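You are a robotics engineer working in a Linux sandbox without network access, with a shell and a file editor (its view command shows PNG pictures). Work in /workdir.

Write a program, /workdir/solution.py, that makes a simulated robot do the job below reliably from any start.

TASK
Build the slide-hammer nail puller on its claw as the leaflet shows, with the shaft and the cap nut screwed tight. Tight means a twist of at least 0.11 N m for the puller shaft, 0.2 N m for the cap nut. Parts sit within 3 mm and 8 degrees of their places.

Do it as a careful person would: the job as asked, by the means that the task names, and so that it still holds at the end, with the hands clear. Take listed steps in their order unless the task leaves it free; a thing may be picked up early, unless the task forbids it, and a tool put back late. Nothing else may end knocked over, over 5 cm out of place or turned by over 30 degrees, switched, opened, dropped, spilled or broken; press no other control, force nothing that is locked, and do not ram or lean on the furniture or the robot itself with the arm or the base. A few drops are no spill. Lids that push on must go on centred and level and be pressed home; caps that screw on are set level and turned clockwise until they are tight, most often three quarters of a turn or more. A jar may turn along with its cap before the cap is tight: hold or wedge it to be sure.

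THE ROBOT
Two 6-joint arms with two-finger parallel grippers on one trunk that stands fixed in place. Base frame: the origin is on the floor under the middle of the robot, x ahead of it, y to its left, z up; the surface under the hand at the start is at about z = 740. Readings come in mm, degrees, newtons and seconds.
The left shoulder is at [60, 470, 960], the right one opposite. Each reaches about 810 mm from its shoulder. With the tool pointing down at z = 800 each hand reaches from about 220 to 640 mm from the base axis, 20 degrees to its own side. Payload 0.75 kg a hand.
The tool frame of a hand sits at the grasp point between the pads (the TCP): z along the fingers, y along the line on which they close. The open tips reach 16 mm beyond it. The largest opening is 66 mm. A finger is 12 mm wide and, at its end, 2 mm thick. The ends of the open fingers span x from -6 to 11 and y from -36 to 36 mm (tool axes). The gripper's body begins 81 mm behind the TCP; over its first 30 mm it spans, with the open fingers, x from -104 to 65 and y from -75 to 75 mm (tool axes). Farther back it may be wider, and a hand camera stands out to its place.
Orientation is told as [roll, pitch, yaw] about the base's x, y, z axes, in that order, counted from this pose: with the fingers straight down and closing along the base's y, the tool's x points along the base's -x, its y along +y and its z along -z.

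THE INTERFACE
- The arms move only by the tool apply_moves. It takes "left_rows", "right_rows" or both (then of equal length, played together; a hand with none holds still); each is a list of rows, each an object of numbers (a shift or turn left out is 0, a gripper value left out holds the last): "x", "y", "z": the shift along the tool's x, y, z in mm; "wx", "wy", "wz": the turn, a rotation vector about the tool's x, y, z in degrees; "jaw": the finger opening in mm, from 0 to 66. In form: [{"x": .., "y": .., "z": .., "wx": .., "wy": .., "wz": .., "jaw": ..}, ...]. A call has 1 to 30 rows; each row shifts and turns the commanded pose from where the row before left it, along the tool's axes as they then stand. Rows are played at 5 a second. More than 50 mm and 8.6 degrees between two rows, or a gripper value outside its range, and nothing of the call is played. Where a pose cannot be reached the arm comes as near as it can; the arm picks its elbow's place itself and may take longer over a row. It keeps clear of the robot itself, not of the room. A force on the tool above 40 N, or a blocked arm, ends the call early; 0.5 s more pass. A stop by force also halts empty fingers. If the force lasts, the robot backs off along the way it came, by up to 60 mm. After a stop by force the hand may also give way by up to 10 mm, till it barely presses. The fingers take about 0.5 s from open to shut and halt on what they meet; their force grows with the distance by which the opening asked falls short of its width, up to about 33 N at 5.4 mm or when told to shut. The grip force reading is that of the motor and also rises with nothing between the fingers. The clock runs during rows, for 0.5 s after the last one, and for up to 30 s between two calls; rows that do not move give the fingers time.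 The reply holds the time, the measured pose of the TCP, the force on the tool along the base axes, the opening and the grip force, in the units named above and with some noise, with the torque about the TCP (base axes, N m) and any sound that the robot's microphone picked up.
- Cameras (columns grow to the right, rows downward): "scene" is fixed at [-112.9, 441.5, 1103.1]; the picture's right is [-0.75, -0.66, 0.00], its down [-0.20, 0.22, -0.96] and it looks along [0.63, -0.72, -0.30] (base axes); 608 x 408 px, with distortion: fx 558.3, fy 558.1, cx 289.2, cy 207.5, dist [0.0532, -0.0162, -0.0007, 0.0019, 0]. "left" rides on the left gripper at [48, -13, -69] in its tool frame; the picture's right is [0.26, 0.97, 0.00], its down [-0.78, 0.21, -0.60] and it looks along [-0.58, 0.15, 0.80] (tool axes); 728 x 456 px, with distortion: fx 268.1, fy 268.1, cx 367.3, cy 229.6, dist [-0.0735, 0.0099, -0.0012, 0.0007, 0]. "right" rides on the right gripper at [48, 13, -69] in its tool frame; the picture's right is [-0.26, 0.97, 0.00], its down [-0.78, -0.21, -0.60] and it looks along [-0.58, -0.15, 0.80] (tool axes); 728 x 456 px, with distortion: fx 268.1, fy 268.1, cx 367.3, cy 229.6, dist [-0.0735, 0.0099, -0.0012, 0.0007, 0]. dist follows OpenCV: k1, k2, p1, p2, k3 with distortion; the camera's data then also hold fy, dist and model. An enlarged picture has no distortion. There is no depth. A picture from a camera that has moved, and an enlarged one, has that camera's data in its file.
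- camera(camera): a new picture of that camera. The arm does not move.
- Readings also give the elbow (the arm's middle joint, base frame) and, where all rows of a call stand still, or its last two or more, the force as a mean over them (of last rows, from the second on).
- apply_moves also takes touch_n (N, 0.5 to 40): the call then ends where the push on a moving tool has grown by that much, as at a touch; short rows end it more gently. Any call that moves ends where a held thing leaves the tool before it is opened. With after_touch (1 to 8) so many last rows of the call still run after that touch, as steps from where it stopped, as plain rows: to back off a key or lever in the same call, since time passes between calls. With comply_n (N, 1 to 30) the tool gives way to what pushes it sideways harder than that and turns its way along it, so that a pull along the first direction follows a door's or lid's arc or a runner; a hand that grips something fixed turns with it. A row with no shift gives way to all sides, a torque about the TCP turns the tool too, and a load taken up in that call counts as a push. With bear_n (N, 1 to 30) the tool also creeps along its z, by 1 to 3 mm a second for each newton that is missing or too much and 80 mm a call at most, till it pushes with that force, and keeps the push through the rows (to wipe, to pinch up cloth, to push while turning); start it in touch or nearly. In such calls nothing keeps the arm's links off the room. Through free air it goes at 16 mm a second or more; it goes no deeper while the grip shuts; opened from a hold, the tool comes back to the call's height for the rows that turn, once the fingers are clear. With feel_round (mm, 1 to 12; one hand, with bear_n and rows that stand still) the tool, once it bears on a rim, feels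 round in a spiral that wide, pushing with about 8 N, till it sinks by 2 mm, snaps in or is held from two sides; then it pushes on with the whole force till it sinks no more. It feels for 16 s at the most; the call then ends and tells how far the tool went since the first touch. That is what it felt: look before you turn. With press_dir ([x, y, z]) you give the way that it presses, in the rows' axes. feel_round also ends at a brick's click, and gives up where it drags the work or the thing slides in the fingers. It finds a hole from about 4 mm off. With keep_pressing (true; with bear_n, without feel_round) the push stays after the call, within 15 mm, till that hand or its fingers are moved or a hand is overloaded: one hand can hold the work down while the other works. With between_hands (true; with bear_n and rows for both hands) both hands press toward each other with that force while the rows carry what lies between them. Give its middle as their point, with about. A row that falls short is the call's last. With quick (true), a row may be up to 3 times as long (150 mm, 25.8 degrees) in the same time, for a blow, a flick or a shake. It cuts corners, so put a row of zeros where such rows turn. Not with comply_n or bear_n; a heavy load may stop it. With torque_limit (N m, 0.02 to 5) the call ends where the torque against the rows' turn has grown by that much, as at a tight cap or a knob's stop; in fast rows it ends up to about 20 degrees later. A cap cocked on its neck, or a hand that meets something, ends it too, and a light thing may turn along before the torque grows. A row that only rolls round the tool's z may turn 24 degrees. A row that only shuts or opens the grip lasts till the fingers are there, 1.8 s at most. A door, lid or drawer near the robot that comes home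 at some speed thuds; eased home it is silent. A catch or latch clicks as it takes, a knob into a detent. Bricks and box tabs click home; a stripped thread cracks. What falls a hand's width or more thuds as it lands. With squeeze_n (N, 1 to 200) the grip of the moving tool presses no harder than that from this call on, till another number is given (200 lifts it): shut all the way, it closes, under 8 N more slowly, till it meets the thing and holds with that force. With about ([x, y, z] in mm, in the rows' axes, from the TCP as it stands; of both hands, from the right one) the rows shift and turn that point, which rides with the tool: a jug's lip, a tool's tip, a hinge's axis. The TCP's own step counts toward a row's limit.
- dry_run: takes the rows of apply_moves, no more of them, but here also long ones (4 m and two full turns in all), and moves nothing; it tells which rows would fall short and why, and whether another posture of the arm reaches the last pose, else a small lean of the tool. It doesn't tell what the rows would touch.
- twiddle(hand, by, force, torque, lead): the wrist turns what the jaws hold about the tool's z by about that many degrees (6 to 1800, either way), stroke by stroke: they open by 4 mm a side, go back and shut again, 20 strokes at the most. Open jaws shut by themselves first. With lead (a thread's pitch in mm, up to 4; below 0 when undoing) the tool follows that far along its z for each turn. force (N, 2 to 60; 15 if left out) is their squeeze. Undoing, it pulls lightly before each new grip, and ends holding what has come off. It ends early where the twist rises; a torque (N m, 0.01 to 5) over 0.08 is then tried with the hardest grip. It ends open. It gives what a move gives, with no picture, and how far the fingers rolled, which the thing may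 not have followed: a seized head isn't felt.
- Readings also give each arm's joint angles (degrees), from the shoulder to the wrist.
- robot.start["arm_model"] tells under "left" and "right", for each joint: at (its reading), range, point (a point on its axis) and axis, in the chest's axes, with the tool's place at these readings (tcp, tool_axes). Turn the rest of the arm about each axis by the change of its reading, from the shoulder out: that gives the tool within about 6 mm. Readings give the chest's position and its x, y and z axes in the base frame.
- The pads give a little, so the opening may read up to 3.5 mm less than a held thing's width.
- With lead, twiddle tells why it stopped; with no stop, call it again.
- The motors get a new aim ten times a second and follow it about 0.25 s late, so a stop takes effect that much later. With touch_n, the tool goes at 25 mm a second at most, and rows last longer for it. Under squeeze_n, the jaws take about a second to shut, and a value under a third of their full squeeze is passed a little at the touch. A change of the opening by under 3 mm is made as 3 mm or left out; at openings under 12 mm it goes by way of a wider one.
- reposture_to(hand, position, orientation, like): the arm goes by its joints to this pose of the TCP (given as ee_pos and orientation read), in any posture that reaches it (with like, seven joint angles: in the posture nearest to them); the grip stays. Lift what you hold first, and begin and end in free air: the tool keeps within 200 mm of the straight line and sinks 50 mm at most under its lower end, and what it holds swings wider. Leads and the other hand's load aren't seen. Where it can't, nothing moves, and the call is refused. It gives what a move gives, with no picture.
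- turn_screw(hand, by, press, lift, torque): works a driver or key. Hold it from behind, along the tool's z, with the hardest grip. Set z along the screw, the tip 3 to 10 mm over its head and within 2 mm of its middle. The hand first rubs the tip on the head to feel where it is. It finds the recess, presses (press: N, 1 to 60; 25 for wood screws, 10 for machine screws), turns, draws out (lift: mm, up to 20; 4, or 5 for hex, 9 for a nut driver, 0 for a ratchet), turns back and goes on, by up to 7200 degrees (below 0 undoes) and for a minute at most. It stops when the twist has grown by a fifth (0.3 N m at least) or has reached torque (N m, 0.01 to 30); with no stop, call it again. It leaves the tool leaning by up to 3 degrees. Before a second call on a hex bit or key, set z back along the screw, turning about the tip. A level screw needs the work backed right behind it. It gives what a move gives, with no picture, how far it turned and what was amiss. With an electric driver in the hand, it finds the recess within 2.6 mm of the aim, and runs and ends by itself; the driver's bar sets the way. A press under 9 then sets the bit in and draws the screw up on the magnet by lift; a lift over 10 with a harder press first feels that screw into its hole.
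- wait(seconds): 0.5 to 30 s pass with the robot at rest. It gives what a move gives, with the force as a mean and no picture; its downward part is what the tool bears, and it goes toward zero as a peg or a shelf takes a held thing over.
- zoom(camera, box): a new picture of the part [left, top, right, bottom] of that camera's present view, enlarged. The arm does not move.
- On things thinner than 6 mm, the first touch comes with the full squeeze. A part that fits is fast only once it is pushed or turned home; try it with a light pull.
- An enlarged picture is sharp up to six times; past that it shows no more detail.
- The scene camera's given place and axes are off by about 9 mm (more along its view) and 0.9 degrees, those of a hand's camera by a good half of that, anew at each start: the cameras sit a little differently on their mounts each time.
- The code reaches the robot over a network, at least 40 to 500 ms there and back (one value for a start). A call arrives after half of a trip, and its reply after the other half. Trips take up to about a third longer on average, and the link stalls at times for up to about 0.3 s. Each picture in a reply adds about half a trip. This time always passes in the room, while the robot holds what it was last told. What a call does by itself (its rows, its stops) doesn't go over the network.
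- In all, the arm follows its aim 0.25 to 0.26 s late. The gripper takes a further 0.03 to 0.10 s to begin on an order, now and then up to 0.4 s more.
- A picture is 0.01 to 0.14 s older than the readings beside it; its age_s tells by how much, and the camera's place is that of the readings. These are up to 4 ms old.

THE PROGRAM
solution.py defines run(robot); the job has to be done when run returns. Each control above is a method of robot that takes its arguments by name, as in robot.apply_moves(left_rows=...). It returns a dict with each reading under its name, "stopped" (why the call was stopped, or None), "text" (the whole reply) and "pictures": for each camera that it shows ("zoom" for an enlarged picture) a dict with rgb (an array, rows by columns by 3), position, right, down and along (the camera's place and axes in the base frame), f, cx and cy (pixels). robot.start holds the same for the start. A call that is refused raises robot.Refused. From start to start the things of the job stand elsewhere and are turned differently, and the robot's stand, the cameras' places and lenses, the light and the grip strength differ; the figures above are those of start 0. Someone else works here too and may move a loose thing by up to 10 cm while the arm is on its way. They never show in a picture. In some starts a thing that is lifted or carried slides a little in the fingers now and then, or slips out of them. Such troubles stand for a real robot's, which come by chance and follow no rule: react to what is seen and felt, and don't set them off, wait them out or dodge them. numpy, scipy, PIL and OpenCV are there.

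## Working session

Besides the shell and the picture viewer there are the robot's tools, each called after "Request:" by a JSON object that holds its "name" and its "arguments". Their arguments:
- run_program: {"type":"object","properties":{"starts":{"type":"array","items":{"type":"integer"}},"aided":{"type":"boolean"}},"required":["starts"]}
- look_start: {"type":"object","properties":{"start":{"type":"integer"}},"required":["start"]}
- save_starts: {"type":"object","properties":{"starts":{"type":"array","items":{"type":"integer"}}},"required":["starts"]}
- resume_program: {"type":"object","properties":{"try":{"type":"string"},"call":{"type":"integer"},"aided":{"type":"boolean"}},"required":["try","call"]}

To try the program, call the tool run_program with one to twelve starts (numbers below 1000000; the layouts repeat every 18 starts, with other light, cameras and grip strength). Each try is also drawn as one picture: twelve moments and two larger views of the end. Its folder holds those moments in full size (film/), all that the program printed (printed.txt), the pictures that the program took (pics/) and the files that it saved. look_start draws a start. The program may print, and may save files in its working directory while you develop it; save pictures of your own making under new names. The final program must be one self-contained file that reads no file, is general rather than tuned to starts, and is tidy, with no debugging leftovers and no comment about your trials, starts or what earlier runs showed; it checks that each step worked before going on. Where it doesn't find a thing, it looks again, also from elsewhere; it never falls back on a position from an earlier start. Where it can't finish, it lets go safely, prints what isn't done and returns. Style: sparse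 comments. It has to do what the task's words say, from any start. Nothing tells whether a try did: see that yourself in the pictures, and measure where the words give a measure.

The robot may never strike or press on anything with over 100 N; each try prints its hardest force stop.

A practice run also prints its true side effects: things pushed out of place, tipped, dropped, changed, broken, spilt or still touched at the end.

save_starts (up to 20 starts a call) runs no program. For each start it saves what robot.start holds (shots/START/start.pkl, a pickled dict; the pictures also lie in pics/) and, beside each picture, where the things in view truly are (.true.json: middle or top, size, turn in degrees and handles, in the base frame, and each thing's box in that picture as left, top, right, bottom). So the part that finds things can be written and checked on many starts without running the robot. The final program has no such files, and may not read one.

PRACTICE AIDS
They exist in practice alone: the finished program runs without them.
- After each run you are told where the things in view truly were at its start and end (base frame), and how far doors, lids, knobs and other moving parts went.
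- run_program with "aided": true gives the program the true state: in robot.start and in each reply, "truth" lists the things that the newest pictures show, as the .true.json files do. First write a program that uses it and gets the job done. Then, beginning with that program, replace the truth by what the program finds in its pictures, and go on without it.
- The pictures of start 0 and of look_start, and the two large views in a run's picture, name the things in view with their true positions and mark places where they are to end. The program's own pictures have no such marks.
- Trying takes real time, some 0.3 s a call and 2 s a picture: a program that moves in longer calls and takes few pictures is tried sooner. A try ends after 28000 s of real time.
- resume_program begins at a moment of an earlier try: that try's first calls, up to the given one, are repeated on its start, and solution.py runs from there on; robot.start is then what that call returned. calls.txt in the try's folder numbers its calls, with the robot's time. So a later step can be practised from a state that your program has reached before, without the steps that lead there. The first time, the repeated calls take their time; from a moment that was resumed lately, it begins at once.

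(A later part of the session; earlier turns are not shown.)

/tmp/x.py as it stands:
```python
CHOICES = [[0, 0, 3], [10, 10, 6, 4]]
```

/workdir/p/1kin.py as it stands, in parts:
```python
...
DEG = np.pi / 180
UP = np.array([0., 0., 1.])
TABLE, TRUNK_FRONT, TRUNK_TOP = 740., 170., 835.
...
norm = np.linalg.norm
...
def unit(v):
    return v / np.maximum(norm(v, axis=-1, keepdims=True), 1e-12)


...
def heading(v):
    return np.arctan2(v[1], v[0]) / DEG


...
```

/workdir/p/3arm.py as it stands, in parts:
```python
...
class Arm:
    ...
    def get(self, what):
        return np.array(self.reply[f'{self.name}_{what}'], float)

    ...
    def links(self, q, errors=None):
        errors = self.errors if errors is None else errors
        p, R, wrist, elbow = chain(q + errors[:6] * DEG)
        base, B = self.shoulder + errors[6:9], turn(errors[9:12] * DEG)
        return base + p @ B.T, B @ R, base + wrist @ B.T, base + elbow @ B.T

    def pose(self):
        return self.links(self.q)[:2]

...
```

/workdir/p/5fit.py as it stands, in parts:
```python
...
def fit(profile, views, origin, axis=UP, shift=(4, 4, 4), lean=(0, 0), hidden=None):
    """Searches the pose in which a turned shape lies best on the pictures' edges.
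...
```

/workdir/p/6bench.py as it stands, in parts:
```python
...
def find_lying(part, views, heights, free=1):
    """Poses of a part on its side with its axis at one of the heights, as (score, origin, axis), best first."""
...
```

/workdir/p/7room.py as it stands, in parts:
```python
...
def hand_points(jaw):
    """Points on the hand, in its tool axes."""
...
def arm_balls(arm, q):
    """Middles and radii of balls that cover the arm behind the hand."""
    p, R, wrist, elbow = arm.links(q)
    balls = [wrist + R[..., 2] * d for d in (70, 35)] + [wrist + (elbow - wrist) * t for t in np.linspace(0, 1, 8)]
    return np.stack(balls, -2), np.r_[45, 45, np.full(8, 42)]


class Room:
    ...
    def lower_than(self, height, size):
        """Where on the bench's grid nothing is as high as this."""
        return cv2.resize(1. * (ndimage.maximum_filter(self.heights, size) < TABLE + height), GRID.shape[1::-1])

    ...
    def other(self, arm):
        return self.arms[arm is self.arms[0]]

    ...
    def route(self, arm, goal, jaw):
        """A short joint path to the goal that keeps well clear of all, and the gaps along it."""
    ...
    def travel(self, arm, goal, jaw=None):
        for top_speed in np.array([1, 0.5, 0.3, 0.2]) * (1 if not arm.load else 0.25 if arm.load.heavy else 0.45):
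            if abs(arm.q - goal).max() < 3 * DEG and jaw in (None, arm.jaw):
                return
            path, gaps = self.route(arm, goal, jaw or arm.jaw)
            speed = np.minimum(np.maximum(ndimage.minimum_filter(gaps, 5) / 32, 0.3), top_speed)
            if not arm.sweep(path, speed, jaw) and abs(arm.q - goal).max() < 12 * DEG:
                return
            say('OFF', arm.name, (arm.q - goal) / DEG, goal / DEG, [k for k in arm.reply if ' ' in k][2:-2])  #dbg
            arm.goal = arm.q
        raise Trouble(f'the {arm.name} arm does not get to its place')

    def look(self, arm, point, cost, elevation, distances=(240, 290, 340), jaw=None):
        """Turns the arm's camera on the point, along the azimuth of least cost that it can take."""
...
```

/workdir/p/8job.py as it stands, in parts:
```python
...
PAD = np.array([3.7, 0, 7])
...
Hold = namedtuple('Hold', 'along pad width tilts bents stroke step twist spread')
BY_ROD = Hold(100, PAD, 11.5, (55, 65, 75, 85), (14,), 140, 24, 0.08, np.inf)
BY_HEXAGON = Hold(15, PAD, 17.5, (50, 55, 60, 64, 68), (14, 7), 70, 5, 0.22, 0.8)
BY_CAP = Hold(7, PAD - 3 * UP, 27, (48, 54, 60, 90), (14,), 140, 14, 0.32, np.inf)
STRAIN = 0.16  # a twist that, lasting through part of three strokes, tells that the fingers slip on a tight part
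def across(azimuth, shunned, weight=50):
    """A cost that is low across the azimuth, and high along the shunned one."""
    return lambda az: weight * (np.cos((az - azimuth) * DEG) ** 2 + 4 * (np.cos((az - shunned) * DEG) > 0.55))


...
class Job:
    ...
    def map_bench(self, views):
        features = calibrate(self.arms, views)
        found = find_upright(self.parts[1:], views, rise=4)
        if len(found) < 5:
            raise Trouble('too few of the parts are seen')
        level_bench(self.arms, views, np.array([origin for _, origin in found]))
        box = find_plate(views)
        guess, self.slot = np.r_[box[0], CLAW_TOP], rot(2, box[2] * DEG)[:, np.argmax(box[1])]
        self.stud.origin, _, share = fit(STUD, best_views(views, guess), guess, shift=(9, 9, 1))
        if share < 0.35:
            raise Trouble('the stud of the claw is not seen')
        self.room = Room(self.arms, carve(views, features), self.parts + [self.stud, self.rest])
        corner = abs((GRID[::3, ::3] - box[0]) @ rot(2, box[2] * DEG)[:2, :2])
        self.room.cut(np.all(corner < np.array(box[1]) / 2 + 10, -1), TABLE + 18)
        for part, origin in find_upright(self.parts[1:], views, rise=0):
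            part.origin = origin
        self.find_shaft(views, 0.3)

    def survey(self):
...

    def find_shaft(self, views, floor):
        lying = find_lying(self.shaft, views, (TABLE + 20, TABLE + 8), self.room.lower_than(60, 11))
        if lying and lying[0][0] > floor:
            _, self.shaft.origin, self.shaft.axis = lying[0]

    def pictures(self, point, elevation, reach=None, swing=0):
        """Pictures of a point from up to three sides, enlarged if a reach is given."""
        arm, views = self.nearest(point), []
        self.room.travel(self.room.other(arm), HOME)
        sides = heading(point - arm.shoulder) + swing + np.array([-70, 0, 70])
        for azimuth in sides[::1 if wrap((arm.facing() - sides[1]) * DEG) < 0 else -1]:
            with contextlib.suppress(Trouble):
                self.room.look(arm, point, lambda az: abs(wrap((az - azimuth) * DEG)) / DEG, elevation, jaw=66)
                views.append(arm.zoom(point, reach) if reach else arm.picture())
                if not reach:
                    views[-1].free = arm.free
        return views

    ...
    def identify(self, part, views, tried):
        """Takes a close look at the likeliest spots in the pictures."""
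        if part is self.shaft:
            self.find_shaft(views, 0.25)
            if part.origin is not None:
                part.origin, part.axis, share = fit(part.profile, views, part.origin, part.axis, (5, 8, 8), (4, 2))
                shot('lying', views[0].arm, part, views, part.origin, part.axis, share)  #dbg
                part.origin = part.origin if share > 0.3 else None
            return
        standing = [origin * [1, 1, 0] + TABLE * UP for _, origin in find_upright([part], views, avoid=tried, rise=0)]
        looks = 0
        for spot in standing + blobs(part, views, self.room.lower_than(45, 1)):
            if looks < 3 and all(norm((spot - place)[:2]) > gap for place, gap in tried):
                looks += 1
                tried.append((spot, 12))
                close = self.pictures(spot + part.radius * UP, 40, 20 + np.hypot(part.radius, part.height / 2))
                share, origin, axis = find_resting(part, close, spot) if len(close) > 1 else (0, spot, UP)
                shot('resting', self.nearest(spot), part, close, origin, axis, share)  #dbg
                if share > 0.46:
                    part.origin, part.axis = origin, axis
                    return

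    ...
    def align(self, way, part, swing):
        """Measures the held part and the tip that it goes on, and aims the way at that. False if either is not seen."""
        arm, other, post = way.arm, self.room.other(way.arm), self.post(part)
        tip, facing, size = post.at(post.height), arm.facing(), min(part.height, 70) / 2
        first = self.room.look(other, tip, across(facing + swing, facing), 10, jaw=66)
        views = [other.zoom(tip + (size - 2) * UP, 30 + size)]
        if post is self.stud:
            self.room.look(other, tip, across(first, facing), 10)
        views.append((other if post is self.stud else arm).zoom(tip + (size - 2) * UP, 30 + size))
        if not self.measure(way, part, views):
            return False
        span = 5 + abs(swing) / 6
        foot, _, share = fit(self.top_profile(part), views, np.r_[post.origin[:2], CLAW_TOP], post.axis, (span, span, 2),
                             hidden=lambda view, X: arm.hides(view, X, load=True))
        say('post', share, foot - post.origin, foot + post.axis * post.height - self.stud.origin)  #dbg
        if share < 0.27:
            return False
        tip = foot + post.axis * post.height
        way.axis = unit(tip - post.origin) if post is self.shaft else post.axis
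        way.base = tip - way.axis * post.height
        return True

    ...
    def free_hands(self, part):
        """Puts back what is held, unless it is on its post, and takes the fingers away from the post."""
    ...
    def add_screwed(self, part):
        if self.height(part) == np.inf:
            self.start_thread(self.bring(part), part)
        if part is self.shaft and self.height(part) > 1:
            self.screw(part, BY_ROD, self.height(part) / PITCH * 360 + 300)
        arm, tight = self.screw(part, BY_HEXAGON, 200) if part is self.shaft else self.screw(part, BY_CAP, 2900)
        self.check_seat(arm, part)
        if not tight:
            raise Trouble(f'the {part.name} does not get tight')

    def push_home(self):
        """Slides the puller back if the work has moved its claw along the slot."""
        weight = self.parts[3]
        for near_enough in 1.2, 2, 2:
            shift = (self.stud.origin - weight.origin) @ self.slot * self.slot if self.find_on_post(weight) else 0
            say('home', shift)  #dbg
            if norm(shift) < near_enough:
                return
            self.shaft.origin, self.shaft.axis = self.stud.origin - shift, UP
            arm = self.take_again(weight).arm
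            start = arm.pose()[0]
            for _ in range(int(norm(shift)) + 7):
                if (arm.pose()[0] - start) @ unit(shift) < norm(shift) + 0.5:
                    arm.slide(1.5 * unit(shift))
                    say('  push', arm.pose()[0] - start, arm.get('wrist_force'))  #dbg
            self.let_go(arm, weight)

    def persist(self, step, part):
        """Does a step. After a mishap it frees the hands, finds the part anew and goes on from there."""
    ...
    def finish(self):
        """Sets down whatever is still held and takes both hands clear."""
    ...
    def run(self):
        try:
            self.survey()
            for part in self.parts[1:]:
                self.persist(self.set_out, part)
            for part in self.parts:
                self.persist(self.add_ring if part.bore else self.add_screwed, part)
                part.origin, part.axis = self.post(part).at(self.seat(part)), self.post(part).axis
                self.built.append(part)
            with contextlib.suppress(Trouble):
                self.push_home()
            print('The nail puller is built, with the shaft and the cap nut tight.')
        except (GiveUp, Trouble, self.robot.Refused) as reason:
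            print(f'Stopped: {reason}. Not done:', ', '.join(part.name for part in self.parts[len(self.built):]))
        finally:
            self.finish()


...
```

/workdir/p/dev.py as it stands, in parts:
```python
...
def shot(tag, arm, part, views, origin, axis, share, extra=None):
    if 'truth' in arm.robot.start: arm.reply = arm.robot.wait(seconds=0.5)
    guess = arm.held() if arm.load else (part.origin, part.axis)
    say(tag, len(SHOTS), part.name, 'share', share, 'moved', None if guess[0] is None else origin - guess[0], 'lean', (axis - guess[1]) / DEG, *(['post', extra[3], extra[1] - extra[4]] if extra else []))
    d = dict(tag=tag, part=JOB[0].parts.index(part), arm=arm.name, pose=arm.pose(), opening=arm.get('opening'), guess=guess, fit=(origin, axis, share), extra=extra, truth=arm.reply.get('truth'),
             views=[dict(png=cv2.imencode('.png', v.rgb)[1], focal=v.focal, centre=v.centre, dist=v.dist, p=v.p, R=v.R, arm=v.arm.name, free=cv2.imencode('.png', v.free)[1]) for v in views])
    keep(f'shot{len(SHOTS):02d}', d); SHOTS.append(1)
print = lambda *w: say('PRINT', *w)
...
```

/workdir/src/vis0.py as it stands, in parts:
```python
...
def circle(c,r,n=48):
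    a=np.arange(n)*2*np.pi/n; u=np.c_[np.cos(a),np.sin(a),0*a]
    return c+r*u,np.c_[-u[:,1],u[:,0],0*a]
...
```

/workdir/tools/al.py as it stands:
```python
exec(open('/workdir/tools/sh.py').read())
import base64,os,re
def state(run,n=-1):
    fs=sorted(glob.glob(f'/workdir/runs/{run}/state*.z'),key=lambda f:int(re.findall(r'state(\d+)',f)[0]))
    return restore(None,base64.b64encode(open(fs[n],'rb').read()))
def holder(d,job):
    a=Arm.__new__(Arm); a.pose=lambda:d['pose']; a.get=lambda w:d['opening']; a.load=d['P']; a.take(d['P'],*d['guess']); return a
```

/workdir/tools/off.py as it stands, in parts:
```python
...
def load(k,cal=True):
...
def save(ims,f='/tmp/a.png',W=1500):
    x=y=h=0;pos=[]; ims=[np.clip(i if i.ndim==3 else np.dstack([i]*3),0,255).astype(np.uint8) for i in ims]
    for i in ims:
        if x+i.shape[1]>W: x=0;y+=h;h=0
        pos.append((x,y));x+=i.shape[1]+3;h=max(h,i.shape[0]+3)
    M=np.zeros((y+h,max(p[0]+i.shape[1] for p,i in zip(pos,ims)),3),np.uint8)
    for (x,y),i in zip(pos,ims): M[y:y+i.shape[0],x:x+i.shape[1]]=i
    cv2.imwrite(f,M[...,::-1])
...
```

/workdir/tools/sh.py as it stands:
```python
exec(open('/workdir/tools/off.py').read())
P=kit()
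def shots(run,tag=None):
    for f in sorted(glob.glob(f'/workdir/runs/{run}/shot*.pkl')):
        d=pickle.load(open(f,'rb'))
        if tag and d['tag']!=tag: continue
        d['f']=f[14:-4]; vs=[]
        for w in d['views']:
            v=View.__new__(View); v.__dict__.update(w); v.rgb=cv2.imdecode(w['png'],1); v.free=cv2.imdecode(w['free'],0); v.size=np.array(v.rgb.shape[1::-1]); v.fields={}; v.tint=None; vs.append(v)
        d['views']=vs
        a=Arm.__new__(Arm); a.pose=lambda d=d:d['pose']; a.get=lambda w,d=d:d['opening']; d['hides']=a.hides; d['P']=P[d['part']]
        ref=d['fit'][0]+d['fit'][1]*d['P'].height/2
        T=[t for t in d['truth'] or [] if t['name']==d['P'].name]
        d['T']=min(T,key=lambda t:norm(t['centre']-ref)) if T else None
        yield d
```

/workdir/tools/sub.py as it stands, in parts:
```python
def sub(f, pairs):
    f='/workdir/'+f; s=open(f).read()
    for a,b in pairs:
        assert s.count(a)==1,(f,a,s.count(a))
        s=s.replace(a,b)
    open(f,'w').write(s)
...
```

```bash
cd /workdir; cat > /tmp/t2.py <<'E'
exec(open('/workdir/tools/al.py').read())
say=lambda *a:0
import glob
for run in sorted(r.split('/')[-1] for r in glob.glob('/workdir/runs/02[678]_*')):
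    for d in shots(run,'search'):
        if d['part']==0 and len(d['views'])>1:
            j=state(run,0); part=j.shaft
            opts=find_lying(part,d['views'],(TABLE+20,TABLE+8),j.room.lower_than(60,11))
            print(run,d['f'][-6:],'truth',d['T'] and (d['T']['centre'],d['T'].get('yaw')))
            for s,o,a in opts[:4]:
                if s>0.12:
                    t=time.time(); o2,a2,sh=fit(part.profile,d['views'],o,a,(10,7,12),(3,6))
                    print('    ',round(s,2),o+a*115.5,round(heading(a)),'->',round(sh,2),o2+a2*115.5,round(heading(a2)),round(a2[2]/DEG,1))
E
timeout 560 python /tmp/t2.py
```

```text
027_start21 shot03 truth ([285.0, -114.0, 760.0], 180.0)
     0.4 [ 288.5 -108.   760. ] -90 -> 0.48 [ 288.  -112.2  759.1] -90 -0.3
     0.33 [ 288.1 -101.9  760. ] 91 -> 0.43 [ 290.7 -110.9  763.2] 92 -0.6
027_start21 shot17 truth ([285.0, -115.0, 760.0], 179.0)
     0.33 [ 289.  -112.6  760. ] -90 -> 0.51 [ 286.6 -112.1  758.2] -90 0.7
     0.3 [ 287.7 -102.1  760. ] 91 -> 0.43 [ 291.  -111.4  762.6] 93 0.6
     0.17 [ 301.9 -133.2  748. ] -91 -> 0.39 [ 296.7 -127.3  741.6] -88 -0.3
     0.17 [ 301.9 -135.2  748. ] -91 -> 0.39 [ 296.5 -127.3  741.8] -88 -0.5
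027_start32 shot03 truth ([285.0, -117.0, 760.0], 180.0)
     0.36 [ 286. -111.  760.] -90 -> 0.52 [ 284.6 -115.7  758.8] -90 0.0
     0.31 [ 286.  -106.3  760. ] 90 -> 0.44 [ 283.  -114.1  756.6] 88 3.0
     0.14 [ 297.4 -151.1  748. ] -90 -> 0.4 [ 294.3 -136.7  742.4] -87 0.3
     0.13 [ 295. -108.  748.] 90 -> 0.42 [ 286.5 -111.7  750.3] 87 3.1
027_start38 shot03 truth ([285.0, -162.0, 760.0], -179.0)
     0.37 [ 289.5 -156.7  760. ] -90 -> 0.47 [ 288.1 -160.9  759.6] -90 -0.3
     0.3 [ 288.8 -150.   760. ] 91 -> 0.42 [ 284.7 -156.4  757.5] 86 0.0
     0.2 [ 302.  -197.1  748. ] -90 -> 0.39 [ 295.6 -198.2  744. ] -87 -0.3
     0.2 [ 301.9 -199.8  748. ] -90 -> 0.39 [ 296.2 -198.1  743. ] -87 -1.0
027_start42 shot06 truth ([286.0, -117.0, 761.0], 170.0)
     0.3 [ 289.  -150.1  760. ] -98 -> 0.41 [ 284.3 -137.6  755.3] -96 -0.1
     0.24 [ 293.6 -119.6  760. ] 82 -> 0.44 [ 289.8 -115.6  759.6] 82 3.3
     0.17 [ 304.  -131.6  748. ] -99 -> 0.33 [ 296.5 -124.4  750.1] -96 0.1
     0.17 [ 301.  -130.2  748. ] 83 -> 0.4 [ 296.2 -123.5  746.7] 80 -2.0
027_start44 shot03 truth ([335.0, -163.0, 760.0], -179.0)
     0.36 [ 334.2 -158.7  760. ] -89 -> 0.45 [ 331.6 -159.2  759.6] -89 0.5
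     0.31 [ 333.3 -149.1  760. ] 92 -> 0.44 [ 334.6 -158.3  763.3] 92 -0.0
     0.23 [ 346.  -203.7  748. ] -90 -> 0.38 [ 345.8 -190.7  740.5] -84 -1.3
     0.23 [ 346.  -185.3  748. ] -90 -> 0.4 [ 339.1 -174.9  747.1] -86 0.4
027_start48 shot01 truth ([285.0, -114.0, 760.0], 0.0)
     0.35 [ 288.5 -111.6  760. ] -90 -> 0.51 [ 287.5 -112.6  759.6] -90 -0.2
     0.3 [ 288.6 -103.   760. ] 89 -> 0.42 [ 290.4 -112.7  763.5] 92 2.0
     0.13 [ 301.  -144.8  748. ] -90 -> 0.39 [ 296.  -131.   744.2] -86 -0.4
028_start106 shot09 truth None
     0.23 [354.7 -56.  760. ] -82 -> 0.5 [350.2 -59.9 764.7] -84 3.0
     0.21 [352.6 -51.  760. ] 99 -> 0.4 [351.8 -47.8 767. ] 98 -3.6
028_start106 shot10 truth None
     0.14 [352.9 -20.2 760. ] 94 -> 0.4 [347.9 -28.1 754.8] 97 -0.7
     0.14 [353.3 -53.3 760. ] 97 -> 0.41 [352.6 -45.5 760.7] 101 -3.5
     0.13 [ 363.7 -105.   760. ] -82 -> 0.31 [360.8 -97.4 756.7] -83 2.9
     0.13 [ 363.2 -102.1  760. ] -82 -> 0.33 [359.7 -88.7 756.2] -83 2.9
028_start106 shot11 truth None
     0.24 [358.2 -62.2 760. ] -80 -> 0.54 [350.5 -60.7 764.2] -85 3.5
     0.24 [358.2 -62.3 760. ] -80 -> 0.54 [350.5 -60.7 764.3] -85 3.6
     0.19 [342.4  16.8 760. ] 103 -> 0.28 [342.2  13.4 758.4] 100 1.1
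     0.18 [345.5  -1.1 760. ] 103 -> 0.3 [338.1 -10.7 757.7] 103 0.7
028_start106 shot12 truth None
028_start106 shot13 truth None
028_start106 shot14 truth None
028_start106 shot15 truth None
028_start106 shot16 truth None
028_start106 shot17 truth None
028_start106 shot18 truth None
     0.3 [346.2 -53.5 760. ] -86 -> 0.49 [350.2 -60.  764.6] -84 3.1
     0.25 [343.    3.4 760. ] 96 -> 0.27 [339.4  -1.1 761.3] 95 -2.8
     0.16 [337.7 -42.1 748. ] -87 -> 0.33 [346.2 -44.5 745.5] -86 2.4
```

```bash
cd /workdir; grep -n 'sliding weight' runs/028_start105/log.txt | head -20 | cut -c1-200; awk '$1>=805 && $1<=925' runs/028_start105/log.txt | cut -c1-230; ls runs/028_start105 | grep -v shot | head -30
```

```text
214:808 STATE 437 sliding weight
215:817 confirm 15 sliding weight share 0.65 moved [ 1.7 -0.5 -0.5] lean [-0.  0. -0.]
223:829 picked sliding weight left F [ 9.3 -4.1  0.9] T [0.09, 0.09, -0.04] o 36.8  []
225:831 mount sliding weight left 288.0 [ 0.  0. 11. 11. 26.] 1 26.7
245:862 confirm 16 sliding weight share 0.68 moved [-2.7 -1.3 -0.1] lean [ 0. -0.  0.]
246:872 search 17 sliding weight share 0 moved None lean [0. 0. 0.]
249:881 resting 18 sliding weight share 0.63 moved None lean [-0.  0. -0.]
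250:892 confirm 19 sliding weight share 0.73 moved [ 0.2 -0.7  0.1] lean [ 0.  0. -0.]
258:904 picked sliding weight left F [ 4.5 -2.5  0.3] T [-0.14, -0.02, 0.06] o 36.7  []
260:906 mount sliding weight left 288.0 [ 0.  0. 11. 11. 26.] 1 32.1
264:923 align 20 sliding weight share 0.55 moved [1.  0.4 0.5] lean [-1.   0.4 -0. ]
295:962 down [ 1.1 -1.5  1.7] sliding weight left F [-9.1  6.5  4.3] T [0.14, 0.15, 0.03] o 36.7  []
296:965 seated 21 sliding weight share 0.57 moved None lean [-0.   0.3 -0. ]
297:965 sighted sliding weight 0.57 0.06 0.76
645:1948 seated 56 sliding weight share 0.58 moved [ 0.8  1.6 -0.2] lean [-0.  0. -0.]
646:1948 sighted sliding weight 0.58 0.07 -0.15
660:1984 seated 57 sliding weight share 0.63 moved [ 0.8 -1.1  0. ] lean [-0. -0. -0.]
661:1984 sighted sliding weight 0.63 0.05 0.01
808 seated 14 rubber buffer share 0.56 moved None lean [ 0.   0.5 -0. ]
808 sighted rubber buffer 0.56 0.2 -0.03
808 STATE 437 sliding weight
817 confirm 15 sliding weight share 0.65 moved [ 1.7 -0.5 -0.5] lean [-0.  0. -0.]
819   way 41.5 [ -5.4   0.4 -14.1] [0. 0. 0.] [-7.9  2.3  3.1] 58.0
821   way 27.8 [-1.2  0.  -2.5] [ 4.9 -0.4 11.3] [-9.   3.8  2.2] 58.0
822   way 14.0 [ 3.4  3.9 -1.9] [ 6.  -0.4 13.3] [ 9.4 -3.6 -4.8] 58.0
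824   way 10.5 [ 0.4 -0.6  0.3] [ 2.9 -3.9 14.8] [ 8.8 -3.6 -3.3] 58.0
825   way 7.0 [ 1.   2.  -0.1] [ 2.6 -3.5 14.7] [ 8.8 -4.  -3.7] 58.0
826   way 3.5 [-0.3  0.   0.8] [ 2.  -4.8 14.7] [ 8.8 -4.3 -3.2] 58.0
827   way 0.0 [0.3 1.5 0.7] [ 2.2 -4.8 14.4] [ 5.  -2.2 -4.1] 58.0
829 picked sliding weight left F [ 9.3 -4.1  0.9] T [0.09, 0.09, -0.04] o 36.8  []
831   way 65.3 [ -7.   -2.5 -17.1] [ 2.1 -5.7 14.4] [ 0.6 -0.4 -7. ] 36.8
831 mount sliding weight left 288.0 [ 0.  0. 11. 11. 26.] 1 26.7
833 left arm stopped stopped in row 6 (left hand): the arm was blocked; the commanded pose is now the measured one [630.9  85.  829.6]
833 OFF left [ 16.3  24.9  -2.9 -35.9  -0.9  53.1] [-43.6  36.4  46.8  -1.6  47.6   4.3] ["left joints allow a turn about the tool's z of", 'chest position', 'chest axes']
836 left arm stopped stopped in row 10 (left hand): the arm was blocked; the commanded pose is now the measured one [630.8  87.8 827.9]
836 OFF left [ 16.1  24.6  -2.6 -33.5  -1.   48.3] [-43.6  36.4  46.8  -1.6  47.6   4.3] ["left joints allow a turn about the tool's z of", 'chest position', 'chest axes']
840 left arm stopped stopped in row 13 (left hand): the arm was blocked; the commanded pose is now the measured one [630.3  88.1 828.1]
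840 OFF left [ 15.6  24.3  -2.8 -31.   -1.   44.3] [-43.6  36.4  46.8  -1.6  47.6   4.3] ["left joints allow a turn about the tool's z of", 'chest position', 'chest axes']
844 left arm stopped stopped in row 19 (left hand): the arm was blocked; the commanded pose is now the measured one [628.8  87.8 827.9]
844 OFF left [ 15.1  24.2  -3.2 -28.3  -0.5  40. ] [-43.6  36.4  46.8  -1.6  47.6   4.3] ["left joints allow a turn about the tool's z of", 'chest position', 'chest axes']
844 PRINT Trying again: the left arm does not get to its place.
849   way 41.5 [ 11.1 -10.2  43.7] [ 2.1 -5.7 14.4] [-1.2  0.  -2.2] 36.8
850   way 27.8 [ 7.1 -3.7 12.3] [ -8.    3.5 -20.5] [-0.7  0.6 -2.4] 36.8
851   way 14.0 [ 0.5  4.5 -8.6] [-14.3   6.8 -30.4] [ 10.6  -3.7 -10.1] 36.8
853   way 10.5 [-0.7  0.2 -0.7] [-14.8   2.7 -23.5] [ 9.2 -4.  -9.8] 36.8
854   way 7.0 [-0.5  1.1 -0.7] [-14.4   2.6 -23.2] [ 7.4 -3.  -9.2] 36.8
855   way 3.5 [ 0.2 -0.2  0.6] [-14.1   2.  -22.9] [ 6.5 -3.7 -6.9] 36.8
857   way 0.0 [ 0.5 -0.8  2.3] [-14.2   2.1 -23.1] [ 2.5 -1.4 -4.8] 36.8
858   way -2.3 [2.2 0.2 4.8] [-14.5   2.6 -23.1] [ 0.8 -1.3 -2.8] 36.8
859   way -4.3 [1.9 0.  5.6] [-15.9   2.5 -23.1] [ 2.6 -0.4 -2.4] 36.8
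862   way 55.3 [-12.7   2.3 -15.3] [-17.    2.5 -23.1] [ 8.2 -3.2 -2.5] 57.9
862 confirm 16 sliding weight share 0.68 moved [-2.7 -1.3 -0.1] lean [ 0. -0.  0.]
872 search 17 sliding weight share 0 moved None lean [0. 0. 0.]
872 spots [('sliding', [643.0, 92.0], 0.8)]
881 resting [0.6, 0.55, 0.2, 0.15, 0.19, 0.16, 0.13, 0.1, 0.21, 0.17, 0.22, 0.18, 0.2, 0.15]
881 resting 18 sliding weight share 0.63 moved None lean [-0.  0. -0.]
892 confirm 19 sliding weight share 0.73 moved [ 0.2 -0.7  0.1] lean [ 0.  0. -0.]
894   way 41.5 [6.5 1.1 8.6] [0. 0. 0.] [-6.1  3.7  2.5] 57.9
896   way 27.8 [ 1.4 -1.8  6. ] [-5.9 -1.  -6.9] [-1.   1.   1.6] 57.9
897   way 14.0 [-2.7  0.8 -5. ] [ -7.2   0.6 -11.7] [ 9.1 -4.5 -4.3] 57.9
898   way 10.5 [ 0.4 -0.   0.2] [-4.7 -0.2 -7.7] [ 5.2 -1.5 -3.3] 57.9
900   way 7.0 [ 0.8 -0.3  0.4] [-5.  -0.2 -7.8] [ 8.2 -3.4 -4.1] 57.9
901   way 3.5 [ 1.1  0.7 -0. ] [-5.4 -0.  -8. ] [ 6.9 -1.9 -4.5] 57.9
902   way 0.0 [ 1.1 -0.7  0.8] [-6.1 -0.4 -8. ] [ 6.6 -3.6 -4.4] 57.9
904 picked sliding weight left F [ 4.5 -2.5  0.3] T [-0.14, -0.02, 0.06] o 36.7  []
906   way 65.3 [ -9.3   0.3 -18.2] [-6.7  0.  -8. ] [ 9.3 -3.8 -9.2] 36.7
906 mount sliding weight left 288.0 [ 0.  0. 11. 11. 26.] 1 32.1
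916   way 248.0 [-1.2  3.5  6.8] [0. 0. 0.] [ 0.8 -1.4 -2.1] 36.7
918   way 244.5 [-1.3 -0.7  1.2] [ 1.1 -3.1 -5.5] [-0.5 -0.8 -2.3] 36.7
919   way 241.0 [-1.   0.3 -2. ] [ 1.9 -2.7 -6.1] [-0.7 -1.5 -4.4] 36.7
923 align 20 sliding weight share 0.55 moved [1.  0.4 0.5] lean [-1.   0.4 -0. ]
923 post 0.59 [-0.1 -1.  -1.1] [ -0.    1.1 229.9]
calls.txt
film
film.png
log.txt
pics
printed.txt
solution.py
state323.z
state388.z
state437.z
state529.z
state609.z
state644.z
state678.z
state759.z
state791.z
state821.z
state91.z
```

```bash
cd /workdir; cat > /tmp/e.py <<'E'
exec(open('tools/sub.py').read())
sub('p/8job.py',[
("BY_ROD = Hold(100, PAD, 11.5, (55, 65, 75, 85), (14,), 140, 24, 0.08, np.inf)","BY_ROD = Hold(100, PAD, 11.5, (55, 65, 75, 85), (14,), 140, 24, np.inf, np.inf)"),
("Hold(7, PAD - 3 * UP, 27,","Hold(7, PAD + 4 * UP, 27,"),
("PITCH * 360 + 300)","PITCH * 360 + 120)"),
("""        self.find_shaft(views, 0.3)
""","""        lying = self.lying_shafts(views, 0.3)
        if lying:
            self.shaft.origin, self.shaft.axis = lying[0]
"""),
("""    def find_shaft(self, views, floor):
        lying = find_lying(self.shaft, views, (TABLE + 20, TABLE + 8), self.room.lower_than(60, 11))
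        if lying and lying[0][0] > floor:
            _, self.shaft.origin, self.shaft.axis = lying[0]
""","""    def lying_shafts(self, views, floor):
        lying = find_lying(self.shaft, views, (TABLE + 20, TABLE + 8), self.room.lower_than(60, 11))
        return [(origin, axis) for score, origin, axis in lying if score > floor]
"""),
("""            self.find_shaft(views, 0.25)
            if part.origin is not None:
                part.origin, part.axis, share = fit(part.profile, views, part.origin, part.axis, (5, 8, 8), (4, 2))
                shot('lying', views[0].arm, part, views, part.origin, part.axis, share)  #dbg
                part.origin = part.origin if share > 0.3 else None
            return
""","""            poses, share = self.lying_shafts(views, 0.15)[:3], 0
            for _ in range(2 * bool(poses)):
                origin, axis, share = max((fit(part.profile, views, *pose, (10, 7, 12), (3, 6)) for pose in poses), key=lambda f: f[2])
                poses = (origin, axis), (origin + part.height * axis, -axis)
                shot('lying', views[0].arm, part, views, origin, axis, share)  #dbg
            if share > 0.43:
                part.origin, part.axis = origin, axis
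            return
"""),
("""        first = self.room.look(other, tip, across(facing + swing, facing), 10, jaw=66)
""","""        swung = facing + swing + 25 * other.side * (post is self.stud)
        first = self.room.look(other, tip, across(swung, facing), 10, jaw=66)
"""),
("self.room.look(other, tip, across(first, facing), 10)","self.room.look(other, tip, across(first, facing, 200), 10)"),
("""        for near_enough in 1.2, 2, 2:
""","""        for near_enough in 1.6, 2, 2:
"""),
("""            start = arm.pose()[0]
            for _ in range(int(norm(shift)) + 7):
                if (arm.pose()[0] - start) @ unit(shift) < norm(shift) + 0.5:
""","""            start, force = arm.pose()[0], arm.get('wrist_force')
            for _ in range(int(norm(shift)) + 8):
                if (arm.pose()[0] - start) @ unit(shift) < norm(shift) + 1 and norm(arm.get('wrist_force') - force) < 15:
"""),
])
E
python /tmp/e.py; cat tools/sub.py; grep -n "def free_hands" -A12 p/8job.py; cat tools/drop.py; cat tools/sum.sh; sed -n 440,456p runs/028_start105/calls.txt | cut -c1-200
```

```text
def sub(f, pairs):
    f='/workdir/'+f; s=open(f).read()
    for a,b in pairs:
        assert s.count(a)==1,(f,a,s.count(a))
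        s=s.replace(a,b)
    open(f,'w').write(s)
def between(f,a,b,new):
    f='/workdir/'+f; s=open(f).read(); assert s.count(a)==1,(a,s.count(a)); i=s.index(a); j=s.index(b,i); open(f,'w').write(s[:i]+new+s[j:])
531:    def free_hands(self, part):
532-        """Puts back what is held, unless it is on its post, and takes the fingers away from the post."""
533-        post = self.post(part)
534-        for arm in self.arms:
535-            if arm.load and post.gap(arm.held()[0]) > 0:
536-                self.put_down(self.last_pick, part)
537-            elif post.origin is not None and norm((arm.pose()[0] - post.origin)[:2]) < 40:
538-                self.let_go(arm, part)
539-
540-    # ------------------------------------------------------------ screwing
541-
542-    def start_thread(self, way, part):
543-        """Turns the held part back as far as the arm can go, then clockwise into its thread, and lets go."""
DROP = {}
_follow = Arm.follow
def follow(self, path, jaw=None, hold=1, **options):
    if not DROP:
        rng = np.random.default_rng(int(abs(self.robot.start['left_ee_pos'][0] * 1000 + self.robot.start['right_ee_pos'][1] * 10)))
        DROP.update(parts=[int(rng.choice(c)) for c in CHOICES], rng=rng); say('DROP plan', DROP['parts'])
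    if self.load and len(path) > 6 and JOB[0].parts.index(self.load) in DROP['parts'] and JOB[0].parts.index(self.load) == len(JOB[0].built):
        DROP['parts'].remove(JOB[0].parts.index(self.load))
        k = max(1, int(len(path) * DROP['rng'].uniform(0, 0.7)))
        _follow(self, path[:k], jaw, 0, **options)
        say('DROP', self.load.name, self.pose()[0])
        self.robot.apply_moves(**{self.name + '_rows': [dict(jaw=float(self.get('opening') + 7))] * 4})
        self.reply = self.robot.apply_moves(**{self.name + '_rows': [dict(jaw=0.)] * 6})
        if self.get('opening') >= 5: self.reply[self.name + '_opening'] = 0
        self.check_load()
    return _follow(self, path, jaw, hold, **options)
Arm.follow = follow
# usage: sh tools/sum.sh 018
for d in /workdir/runs/$1_start*; do echo "== ${d##*/} $(tail -1 $d/log.txt)"; grep -E 'PRINT|DROP|home|OFF|Traceback|Error| arm stopped|SHOULDER|FINAL' $d/log.txt | grep -v 'is built\|held thing left' | sed "s/PRINT //; s/Trying again: the //; s/  */ /g; s/[(',]//g" | cut -c1-${2:-260} | head -${3:-12}; done
440 818.0 s zoom
441 819.9 s apply_moves
442 821.3 s apply_moves
443 822.8 s apply_moves
444 824.0 s apply_moves
445 825.2 s apply_moves
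446 826.5 s apply_moves
447 827.9 s apply_moves
448 829.3 s apply_moves
449 831.8 s apply_moves
450 833.9 s apply_moves
451 836.6 s apply_moves
452 840.1 s apply_moves
453 844.7 s apply_moves
454 847.6 s apply_moves
455 849.0 s apply_moves
456 850.5 s apply_moves
```

```bash
cd /workdir; cat > /tmp/e.py <<'E'
exec(open('tools/sub.py').read())
sub('p/7room.py',[
("""        for top_speed in np.array([1, 0.5, 0.3, 0.2]) * (1 if not arm.load else 0.25 if arm.load.heavy else 0.45):
""","""        \"\"\"Moves by a clear route. If stopped it tries more slowly, and once more briskly in case a loaded joint sticks.\"\"\"
        for top_speed in (1 if not arm.load else 0.25 if arm.load.heavy else 0.45), 0.6, 0.3, 0.7, 0.2:
"""),
])
sub('p/8job.py',[
("        except (GiveUp, Trouble, self.robot.Refused) as reason:\n","        except Exception as reason:\n            say(traceback.format_exc())  #dbg\n"),
("""            with contextlib.suppress(Trouble):
                if arm.load:
                    self.free_hands(arm.load)
            with contextlib.suppress(Trouble):
""","""            with contextlib.suppress(Trouble, self.robot.Refused):
                if arm.load:
                    self.free_hands(arm.load)
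            with contextlib.suppress(Trouble, self.robot.Refused):
"""),
("""            with contextlib.suppress(Trouble):
                self.free_hands(self.cap if self.built else self.shaft)
""","""            with contextlib.suppress(Trouble, self.robot.Refused):
                self.free_hands(self.cap if self.built else self.shaft)
"""),
])
E
python /tmp/e.py
python - <<'E'
import base64
s=base64.b64encode(open('/workdir/runs/028_start105/state437.z','rb').read()).decode()
open('/tmp/x.py','w').write(f'''STATE = {s!r}
def rest_of(job):
    part = job.parts[3]
    job.persist(job.add_ring, part)
    job.finish()
''')
E
sh tools/b.sh /tmp/x.py; ls -la solution.py
```

```text
14:06:29
-rw-r--r-- 1 agent agent 132551 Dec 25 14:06 solution.py
```

Request:
{"name": "resume_program", "arguments": {"try": "028_start105", "call": 437}}

```text
start 105: the program ran to its end; ended at 967 s after 95 calls; force stops 3, the hardest at 40 N; side effects: none; picture: runs/029_start105/film.png
truly, at the start (base frame, mm): anvil ring middle [439.0, 15.0, 744.0], turned -80.0 degrees; rubber buffer middle [499.0, -99.0, 745.0], turned 156.0 degrees; sliding weight middle [642.0, 89.0, 769.0], turned -8.0 degrees; stop collar middle [356.0, 204.0, 746.0], turned -68.0 degrees; brass ferrule middle [441.0, -133.0, 744.0], turned -146.0 degrees; leather grip middle [569.0, 188.0, 749.0], turned -88.0 degrees; white spacer middle [438.0, 68.0, 744.0], turned 55.0 degrees; leather grip middle [505.0, 107.0, 749.0], turned 35.0 degrees; brass ferrule middle [569.0, -192.0, 744.0], turned -61.0 degrees; puller shaft middle [386.0, -11.0, 760.0], turned 180.0 degrees; cap nut middle [478.0, 171.0, 750.0], turned 87.0 degrees; wax middle [415.0, 325.0, 749.0], turned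 -78.0 degrees; tote end middle [510.0, -327.0, 827.0], turned -90.0 degrees; puller claw middle [550.0, 19.0, 765.0], turned -90.0 degrees; pins middle [505.0, 325.0, 749.0], turned -95.0 degrees; tote end middle [510.0, -369.0, 827.0], turned -90.0 degrees
truly, at the end (base frame, mm): anvil ring middle [550.0, -1.0, 796.0], turned -12.0 degrees; rubber buffer middle [550.0, 0.0, 806.0], turned 121.0 degrees; sliding weight middle [551.0, 0.0, 840.0], turned -26.0 degrees; stop collar middle [356.0, 204.0, 746.0], turned -68.0 degrees; brass ferrule middle [441.0, -133.0, 744.0], turned -146.0 degrees; leather grip middle [569.0, 188.0, 749.0], turned -88.0 degrees; white spacer middle [651.0, 237.0, 744.0], turned -178.0 degrees; leather grip middle [505.0, 107.0, 749.0], turned 35.0 degrees; brass ferrule middle [569.0, -192.0, 744.0], turned -61.0 degrees; puller shaft middle [550.0, 0.0, 886.0], turned 42.0 degrees; cap nut middle [478.0, 171.0, 750.0], turned 87.0 degrees; blue card box inner wall middle [372.0, 530.0, 741.0], turned to 0.0 degrees (shut 90.0, open 0.0); blue card box wall top middle [399.0, 530.0, 741.0], turned to -0.0 degrees (shut 90.0, open 0.0); tote end middle [510.0, -369.0, 827.0], turned -90.0 degrees; blue card box right front ear middle [424.0, 419.0, 741.0], turned to -0.0 degrees (shut 90.0, open 0.0); blue card box front wall middle [426.0, 530.0, 741.0], turned to -0.0 degrees (shut 90.0, open 0.0)
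truly, parts that move: blue card box inner wall turns from 90 (shut) to 0 (open) degrees: 0 at the start, 0 to 0 on the way, 0 at the end; blue card box wall top turns from 90 (shut) to 0 (open) degrees: -0 at the start, -0 to -0 on the way, -0 at the end; blue card box right front ear turns from 90 (shut) to 0 (open) degrees: -0 at the start, -0 to -0 on the way, -0 at the end; blue card box front wall turns from 90 (shut) to 0 (open) degrees: -0 at the start, -0 to -0 on the way, -0 at the end; blue card box right side turns from 90 (shut) to 0 (open) degrees: 0 at the start, 0 to 0 on the way, 0 at the end; blue card box right back ear turns from 90 (shut) to 0 (open) degrees: 0 at the start, 0 to 0 on the way, 0 at the end; blue card box right lid wing turns from 90 (shut) to 0 (open) degrees: 0 at the start, 0 to 0 on the way, 0 at the end
```

```bash
cd /workdir; head -60 runs/029_start105/log.txt | cut -c1-200; cat runs/029_start105/printed.txt | head
```

```text
808 STATE 0 sliding weight
817 confirm 0 sliding weight share 0.66 moved [ 1.6 -0.5 -0.6] lean [ 0. -0. -0.]
819   way 41.5 [ -4.2   0.1 -12.2] [0. 0. 0.] [-3.5  1.4  1.2] 58.0
821   way 27.8 [-2.1 -0.3 -3.8] [ 3.8 -0.1  9.7] [-8.4  4.   3.2] 58.0
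822   way 14.0 [ 3.4  4.4 -2.2] [ 5.6  0.2 12.8] [ 9.9 -3.8 -3.7] 58.0
823   way 10.5 [-0.6 -0.5  0.5] [ 2.6 -3.8 14.6] [ 4.3 -1.1 -2.6] 58.0
825   way 7.0 [2.  0.8 2.2] [ 2.9 -3.5 14.4] [ 8.4 -3.3 -3.6] 58.0
826   way 3.5 [-1.2  0.7 -0.7] [ 1.7 -4.  13.5] [ 8.3 -4.2 -4.6] 58.0
827   way 0.0 [0.9 1.  1.7] [ 2.4 -4.5 13.8] [ 5.  -1.4 -2.9] 58.0
828   way -1.7 [-1.   0.4  0.2] [ 1.9 -5.1 13.8] [-1.6  0.5  1.8] 58.0
830 picked sliding weight left F [-1.8  1.7  2.7] T [0.05, 0.14, -0.08] o 36.9  []
832   way 65.3 [ -5.2  -1.9 -18. ] [ 2.5 -5.3 13.8] [-0.1 -0.1 -8. ] 36.9
832 mount sliding weight left 288.0 [ 0.  0. 11. 11. 26.] 1 26.8
834 left arm stopped stopped in row 5 (left hand): the force on the tool passed its limit at 40 N (the readings are from after the  [634.   86.7 829. ]
834 OFF left [ 17.   25.4  -3.4 -38.9  -0.8  57.7] [-43.6  36.3  47.3  -1.6  47.2   4.3] ["left joints allow a turn about the tool's z of", 'chest position', 'chest axes']
836 left arm stopped stopped in row 5 (left hand): the force on the tool passed its limit at 40 N (the readings are from after the  [628.   87.8 819.1]
836 OFF left [ 16.3  25.4  -2.7 -35.5  -0.5  51.7] [-43.6  36.3  47.3  -1.6  47.2   4.3] ["left joints allow a turn about the tool's z of", 'chest position', 'chest axes']
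838 left arm stopped stopped in row 7 (left hand): the arm was blocked; the commanded pose is now the measured one [627.5  90.5 815.5]
838 OFF left [ 16.   25.2  -2.2 -32.9  -1.   47. ] [-43.6  36.3  47.3  -1.6  47.2   4.3] ["left joints allow a turn about the tool's z of", 'chest position', 'chest axes']
840 left arm stopped stopped in row 5 (left hand): the force on the tool passed its limit at 40 N (the readings are from after the  [622.9  89.1 812.6]
840 OFF left [ 15.1  24.8  -2.1 -28.9  -0.7  40.7] [-43.6  36.3  47.3  -1.6  47.2   4.3] ["left joints allow a turn about the tool's z of", 'chest position', 'chest axes']
842 left arm stopped stopped in row 9 (left hand): the arm was blocked; the commanded pose is now the measured one [623.1  89.1 818.8]
842 OFF left [ 14.6  24.2  -2.6 -26.3  -0.1  35.9] [-43.6  36.3  47.3  -1.6  47.2   4.3] ["left joints allow a turn about the tool's z of", 'chest position', 'chest axes']
842 PRINT Trying again: the left arm does not get to its place.
847   way 41.5 [ 9.4 -8.9 38.1] [ 2.5 -5.3 13.8] [-7.2  2.5 -2.3] 36.9
848   way 27.8 [ 5.9 -2.6 13.9] [ -6.    2.6 -16.7] [-3.2  0.4 -2.3] 36.8
850   way 14.0 [ 1.1  4.7 -6. ] [-11.3   5.  -27.8] [10.5 -4.4 -9.4] 36.8
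851   way 10.5 [ 0.6 -0.9  0.8] [-12.3   0.7 -23. ] [ 8.2 -4.2 -9.8] 36.8
852   way 7.0 [-0.1  0.3 -1. ] [-12.7   1.3 -23.3] [ 8.3 -4.2 -9.9] 36.8
854   way 3.5 [1.1 0.  0.5] [-12.7   1.1 -22.9] [ 9.2 -4.5 -9.3] 36.8
855   way 0.0 [1.2 1.  1. ] [-13.3   1.1 -23.1] [ 7.7 -2.9 -9.7] 36.8
856   way -2.0 [ 1.2 -0.1  3.5] [-14.    0.5 -23.1] [ 3.3 -0.3 -1. ] 36.8
859   way 55.3 [-10.9   0.  -16.7] [-14.7   0.6 -23.1] [ 8.1 -4.6 -3.4] 57.9
859 confirm 1 sliding weight share 0.67 moved [-1.   0.4 -0.2] lean [-0.  0.  0.]
869 search 2 sliding weight share 0 moved None lean [-0. -0.  0.]
869 spots [('sliding', [644.0, 93.0], 0.8)]
878 resting [0.62, 0.57, 0.2, 0.17, 0.19, 0.16, 0.14, 0.12, 0.21, 0.16, 0.22, 0.17, 0.21, 0.13]
878 resting 3 sliding weight share 0.63 moved None lean [ 0. -0. -0.]
885 confirm 4 sliding weight share 0.71 moved [ 0.2 -0.7 -0.1] lean [-0.  0. -0.]
887   way 41.5 [4.8 2.2 8.2] [0. 0. 0.] [-7.2  3.2  1.8] 57.9
888   way 27.8 [ 0.9 -0.3  1.1] [-4.3 -2.  -6.6] [-7.1  3.2  1.6] 57.9
890   way 14.0 [ 0.3  0.2 -0.7] [-5.1 -1.7 -7.4] [ 8.7 -4.1 -4.1] 57.9
891   way 10.5 [0.1 0.6 0.8] [-5.4 -1.9 -6.9] [ 7.6 -3.  -4.5] 57.9
892   way 7.0 [ 1.  -1.1  4. ] [-5.5 -2.3 -7.2] [ 4.9 -2.3 -2.5] 57.9
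894   way 3.5 [ 1.9 -0.4  2.6] [-6.1 -1.6 -8.8] [ 7.1 -3.4 -2.1] 57.9
895   way 0.0 [-0.3 -0.1 -0.8] [-7.3 -1.4 -9.8] [ 5.8 -3.7 -4.1] 57.9
896 picked sliding weight left F [ 4.4 -2.5  0.2] T [-0.09, 0.0, 0.08] o 36.8  []
899   way 65.3 [ -9.2  -0.6 -17.9] [-7.1 -1.3 -9.8] [10.  -5.9 -8.1] 36.8
899 mount sliding weight left 288.0 [ 0.  0. 11. 11. 26.] 1 33.3
909   way 248.0 [-3.3  3.6  5.4] [0. 0. 0.] [-0.5 -1.2 -2.1] 36.7
910   way 244.5 [-1.1  0.6 -3.3] [ 2.9 -3.2 -4.3] [-5.   3.5 -4.9] 36.7
911   way 241.0 [ 0.2  0.1 -0.9] [ 3.6 -3.6 -2.6] [-5.2  2.6 -5.5] 36.7
916 align 5 sliding weight share 0.52 moved [0.7 1.1 0.4] lean [-0.4 -0.4 -0. ]
916 post 0.59 [-0.2 -0.9 -0.7] [ -0.1   1.2 230.2]
918   way 237.5 [ 0.3 -0.4 -0.5] [ 3.5 -3.7 -2.2] [-7.3  5.2 -5.8] 36.7
919   way 234.0 [-0.4 -0.1  0.9] [ 3.4 -3.5 -2. ] [-1.6  1.1 -2.8] 36.7
921   way 230.5 [-0.2  0.4 -2.5] [ 3.6 -3.4 -2.3] [-7.   4.7 -5.5] 36.7
922   way 227.0 [ 0.8 -1.1  1.2] [ 3.7 -3.6 -2.3] [-6.9  5.1 -4.6] 36.7
923   way 223.5 [1.7 0.5 0.8] [ 3.3 -3.1 -2.3] [ 7.7 -6.7 -3.4] 36.7
924   way 220.0 [ 2.3  1.5 -1.8] [ 2.5 -3.3 -2.3] [ 8.9 -7.9 -3.2] 36.7
```

```bash
cd /workdir; ls runs/029_start105/film runs/029_start105/pics; cat > /tmp/t3.py <<'E'
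exec(open('/workdir/tools/al.py').read())
j=state('029_start105',0)
L,R=j.arms
print('right',R.pose()[0],R.q/DEG, R.links(R.q)[2:])
q=(np.array([17,25.4,-3.4,-38.9,-0.8,57.7])+[-43.6,36.3,47.3,-1.6,47.2,4.3])*DEG
print(q/DEG,L.links(q))
h=j.room.heights
im=cv2.applyColorMap(np.clip((h-740),0,255).astype(np.uint8),cv2.COLORMAP_JET)[...,::-1]
im=cv2.resize(im,None,fx=6,fy=6,interpolation=cv2.INTER_NEAREST); im=np.ascontiguousarray(im)
def px(X): return (int(X[1]+600),int(X[0]-120))
p,Rm=L.links(q)[:2]
for X in p+hand_points(37)@Rm.T: cv2.circle(im,px(X),2,(255,255,255),-1)
for b,r in zip(*arm_balls(L,q)): cv2.circle(im,px(b),int(r),(255,255,0),1)
for b,r in zip(*arm_balls(R,R.q)): cv2.circle(im,px(b),int(r),(255,0,255),1)
p,Rm=R.pose()
for X in p+hand_points(66)@Rm.T: cv2.circle(im,px(X),2,(255,0,255),-1)
cv2.circle(im,px(j.stud.origin),6,(0,255,0),-1)
save([im[::-1,::-1]])
E
python /tmp/t3.py
```

```text
runs/029_start105/film:
00_0s.png
01_29s.png
02_74s.png
03_132s.png
04_168s.png
05_244s.png
06_309s.png
07_429s.png
08_535s.png
09_660s.png
10_909s.png
11_967s.png

runs/029_start105/pics:
483_zoom.json
483_zoom.png
486_zoom.json
486_zoom.png
514_zoom.json
514_zoom.png
517_left.json
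517_left.png
519_left.json
519_left.png
521_left.json
521_left.png
523_zoom.json
523_zoom.png
525_zoom.json
525_zoom.png
527_zoom.json
527_zoom.png
529_zoom.json
529_zoom.png
546_zoom.json
546_zoom.png
547_zoom.json
547_zoom.png
580_zoom.json
580_zoom.png
right [536.6 -62.7 827. ] [ 32.5  45.6  78.1  61.4  32.7 -87.2] (array([ 486.7, -202.1,  961. ]), array([ 275.6, -334.4, 1128.2]))
[-26.6  61.7  43.9 -40.5  46.4  62. ] (array([634.3,  86.6, 829.4]), array([[-0.3,  0.9,  0.3],
       [ 0.6,  0.4, -0.7],
       [-0.7, -0. , -0.7]]), array([583.7, 220.4, 968.7]), array([ 323.3,  345.5, 1049.6]))
```

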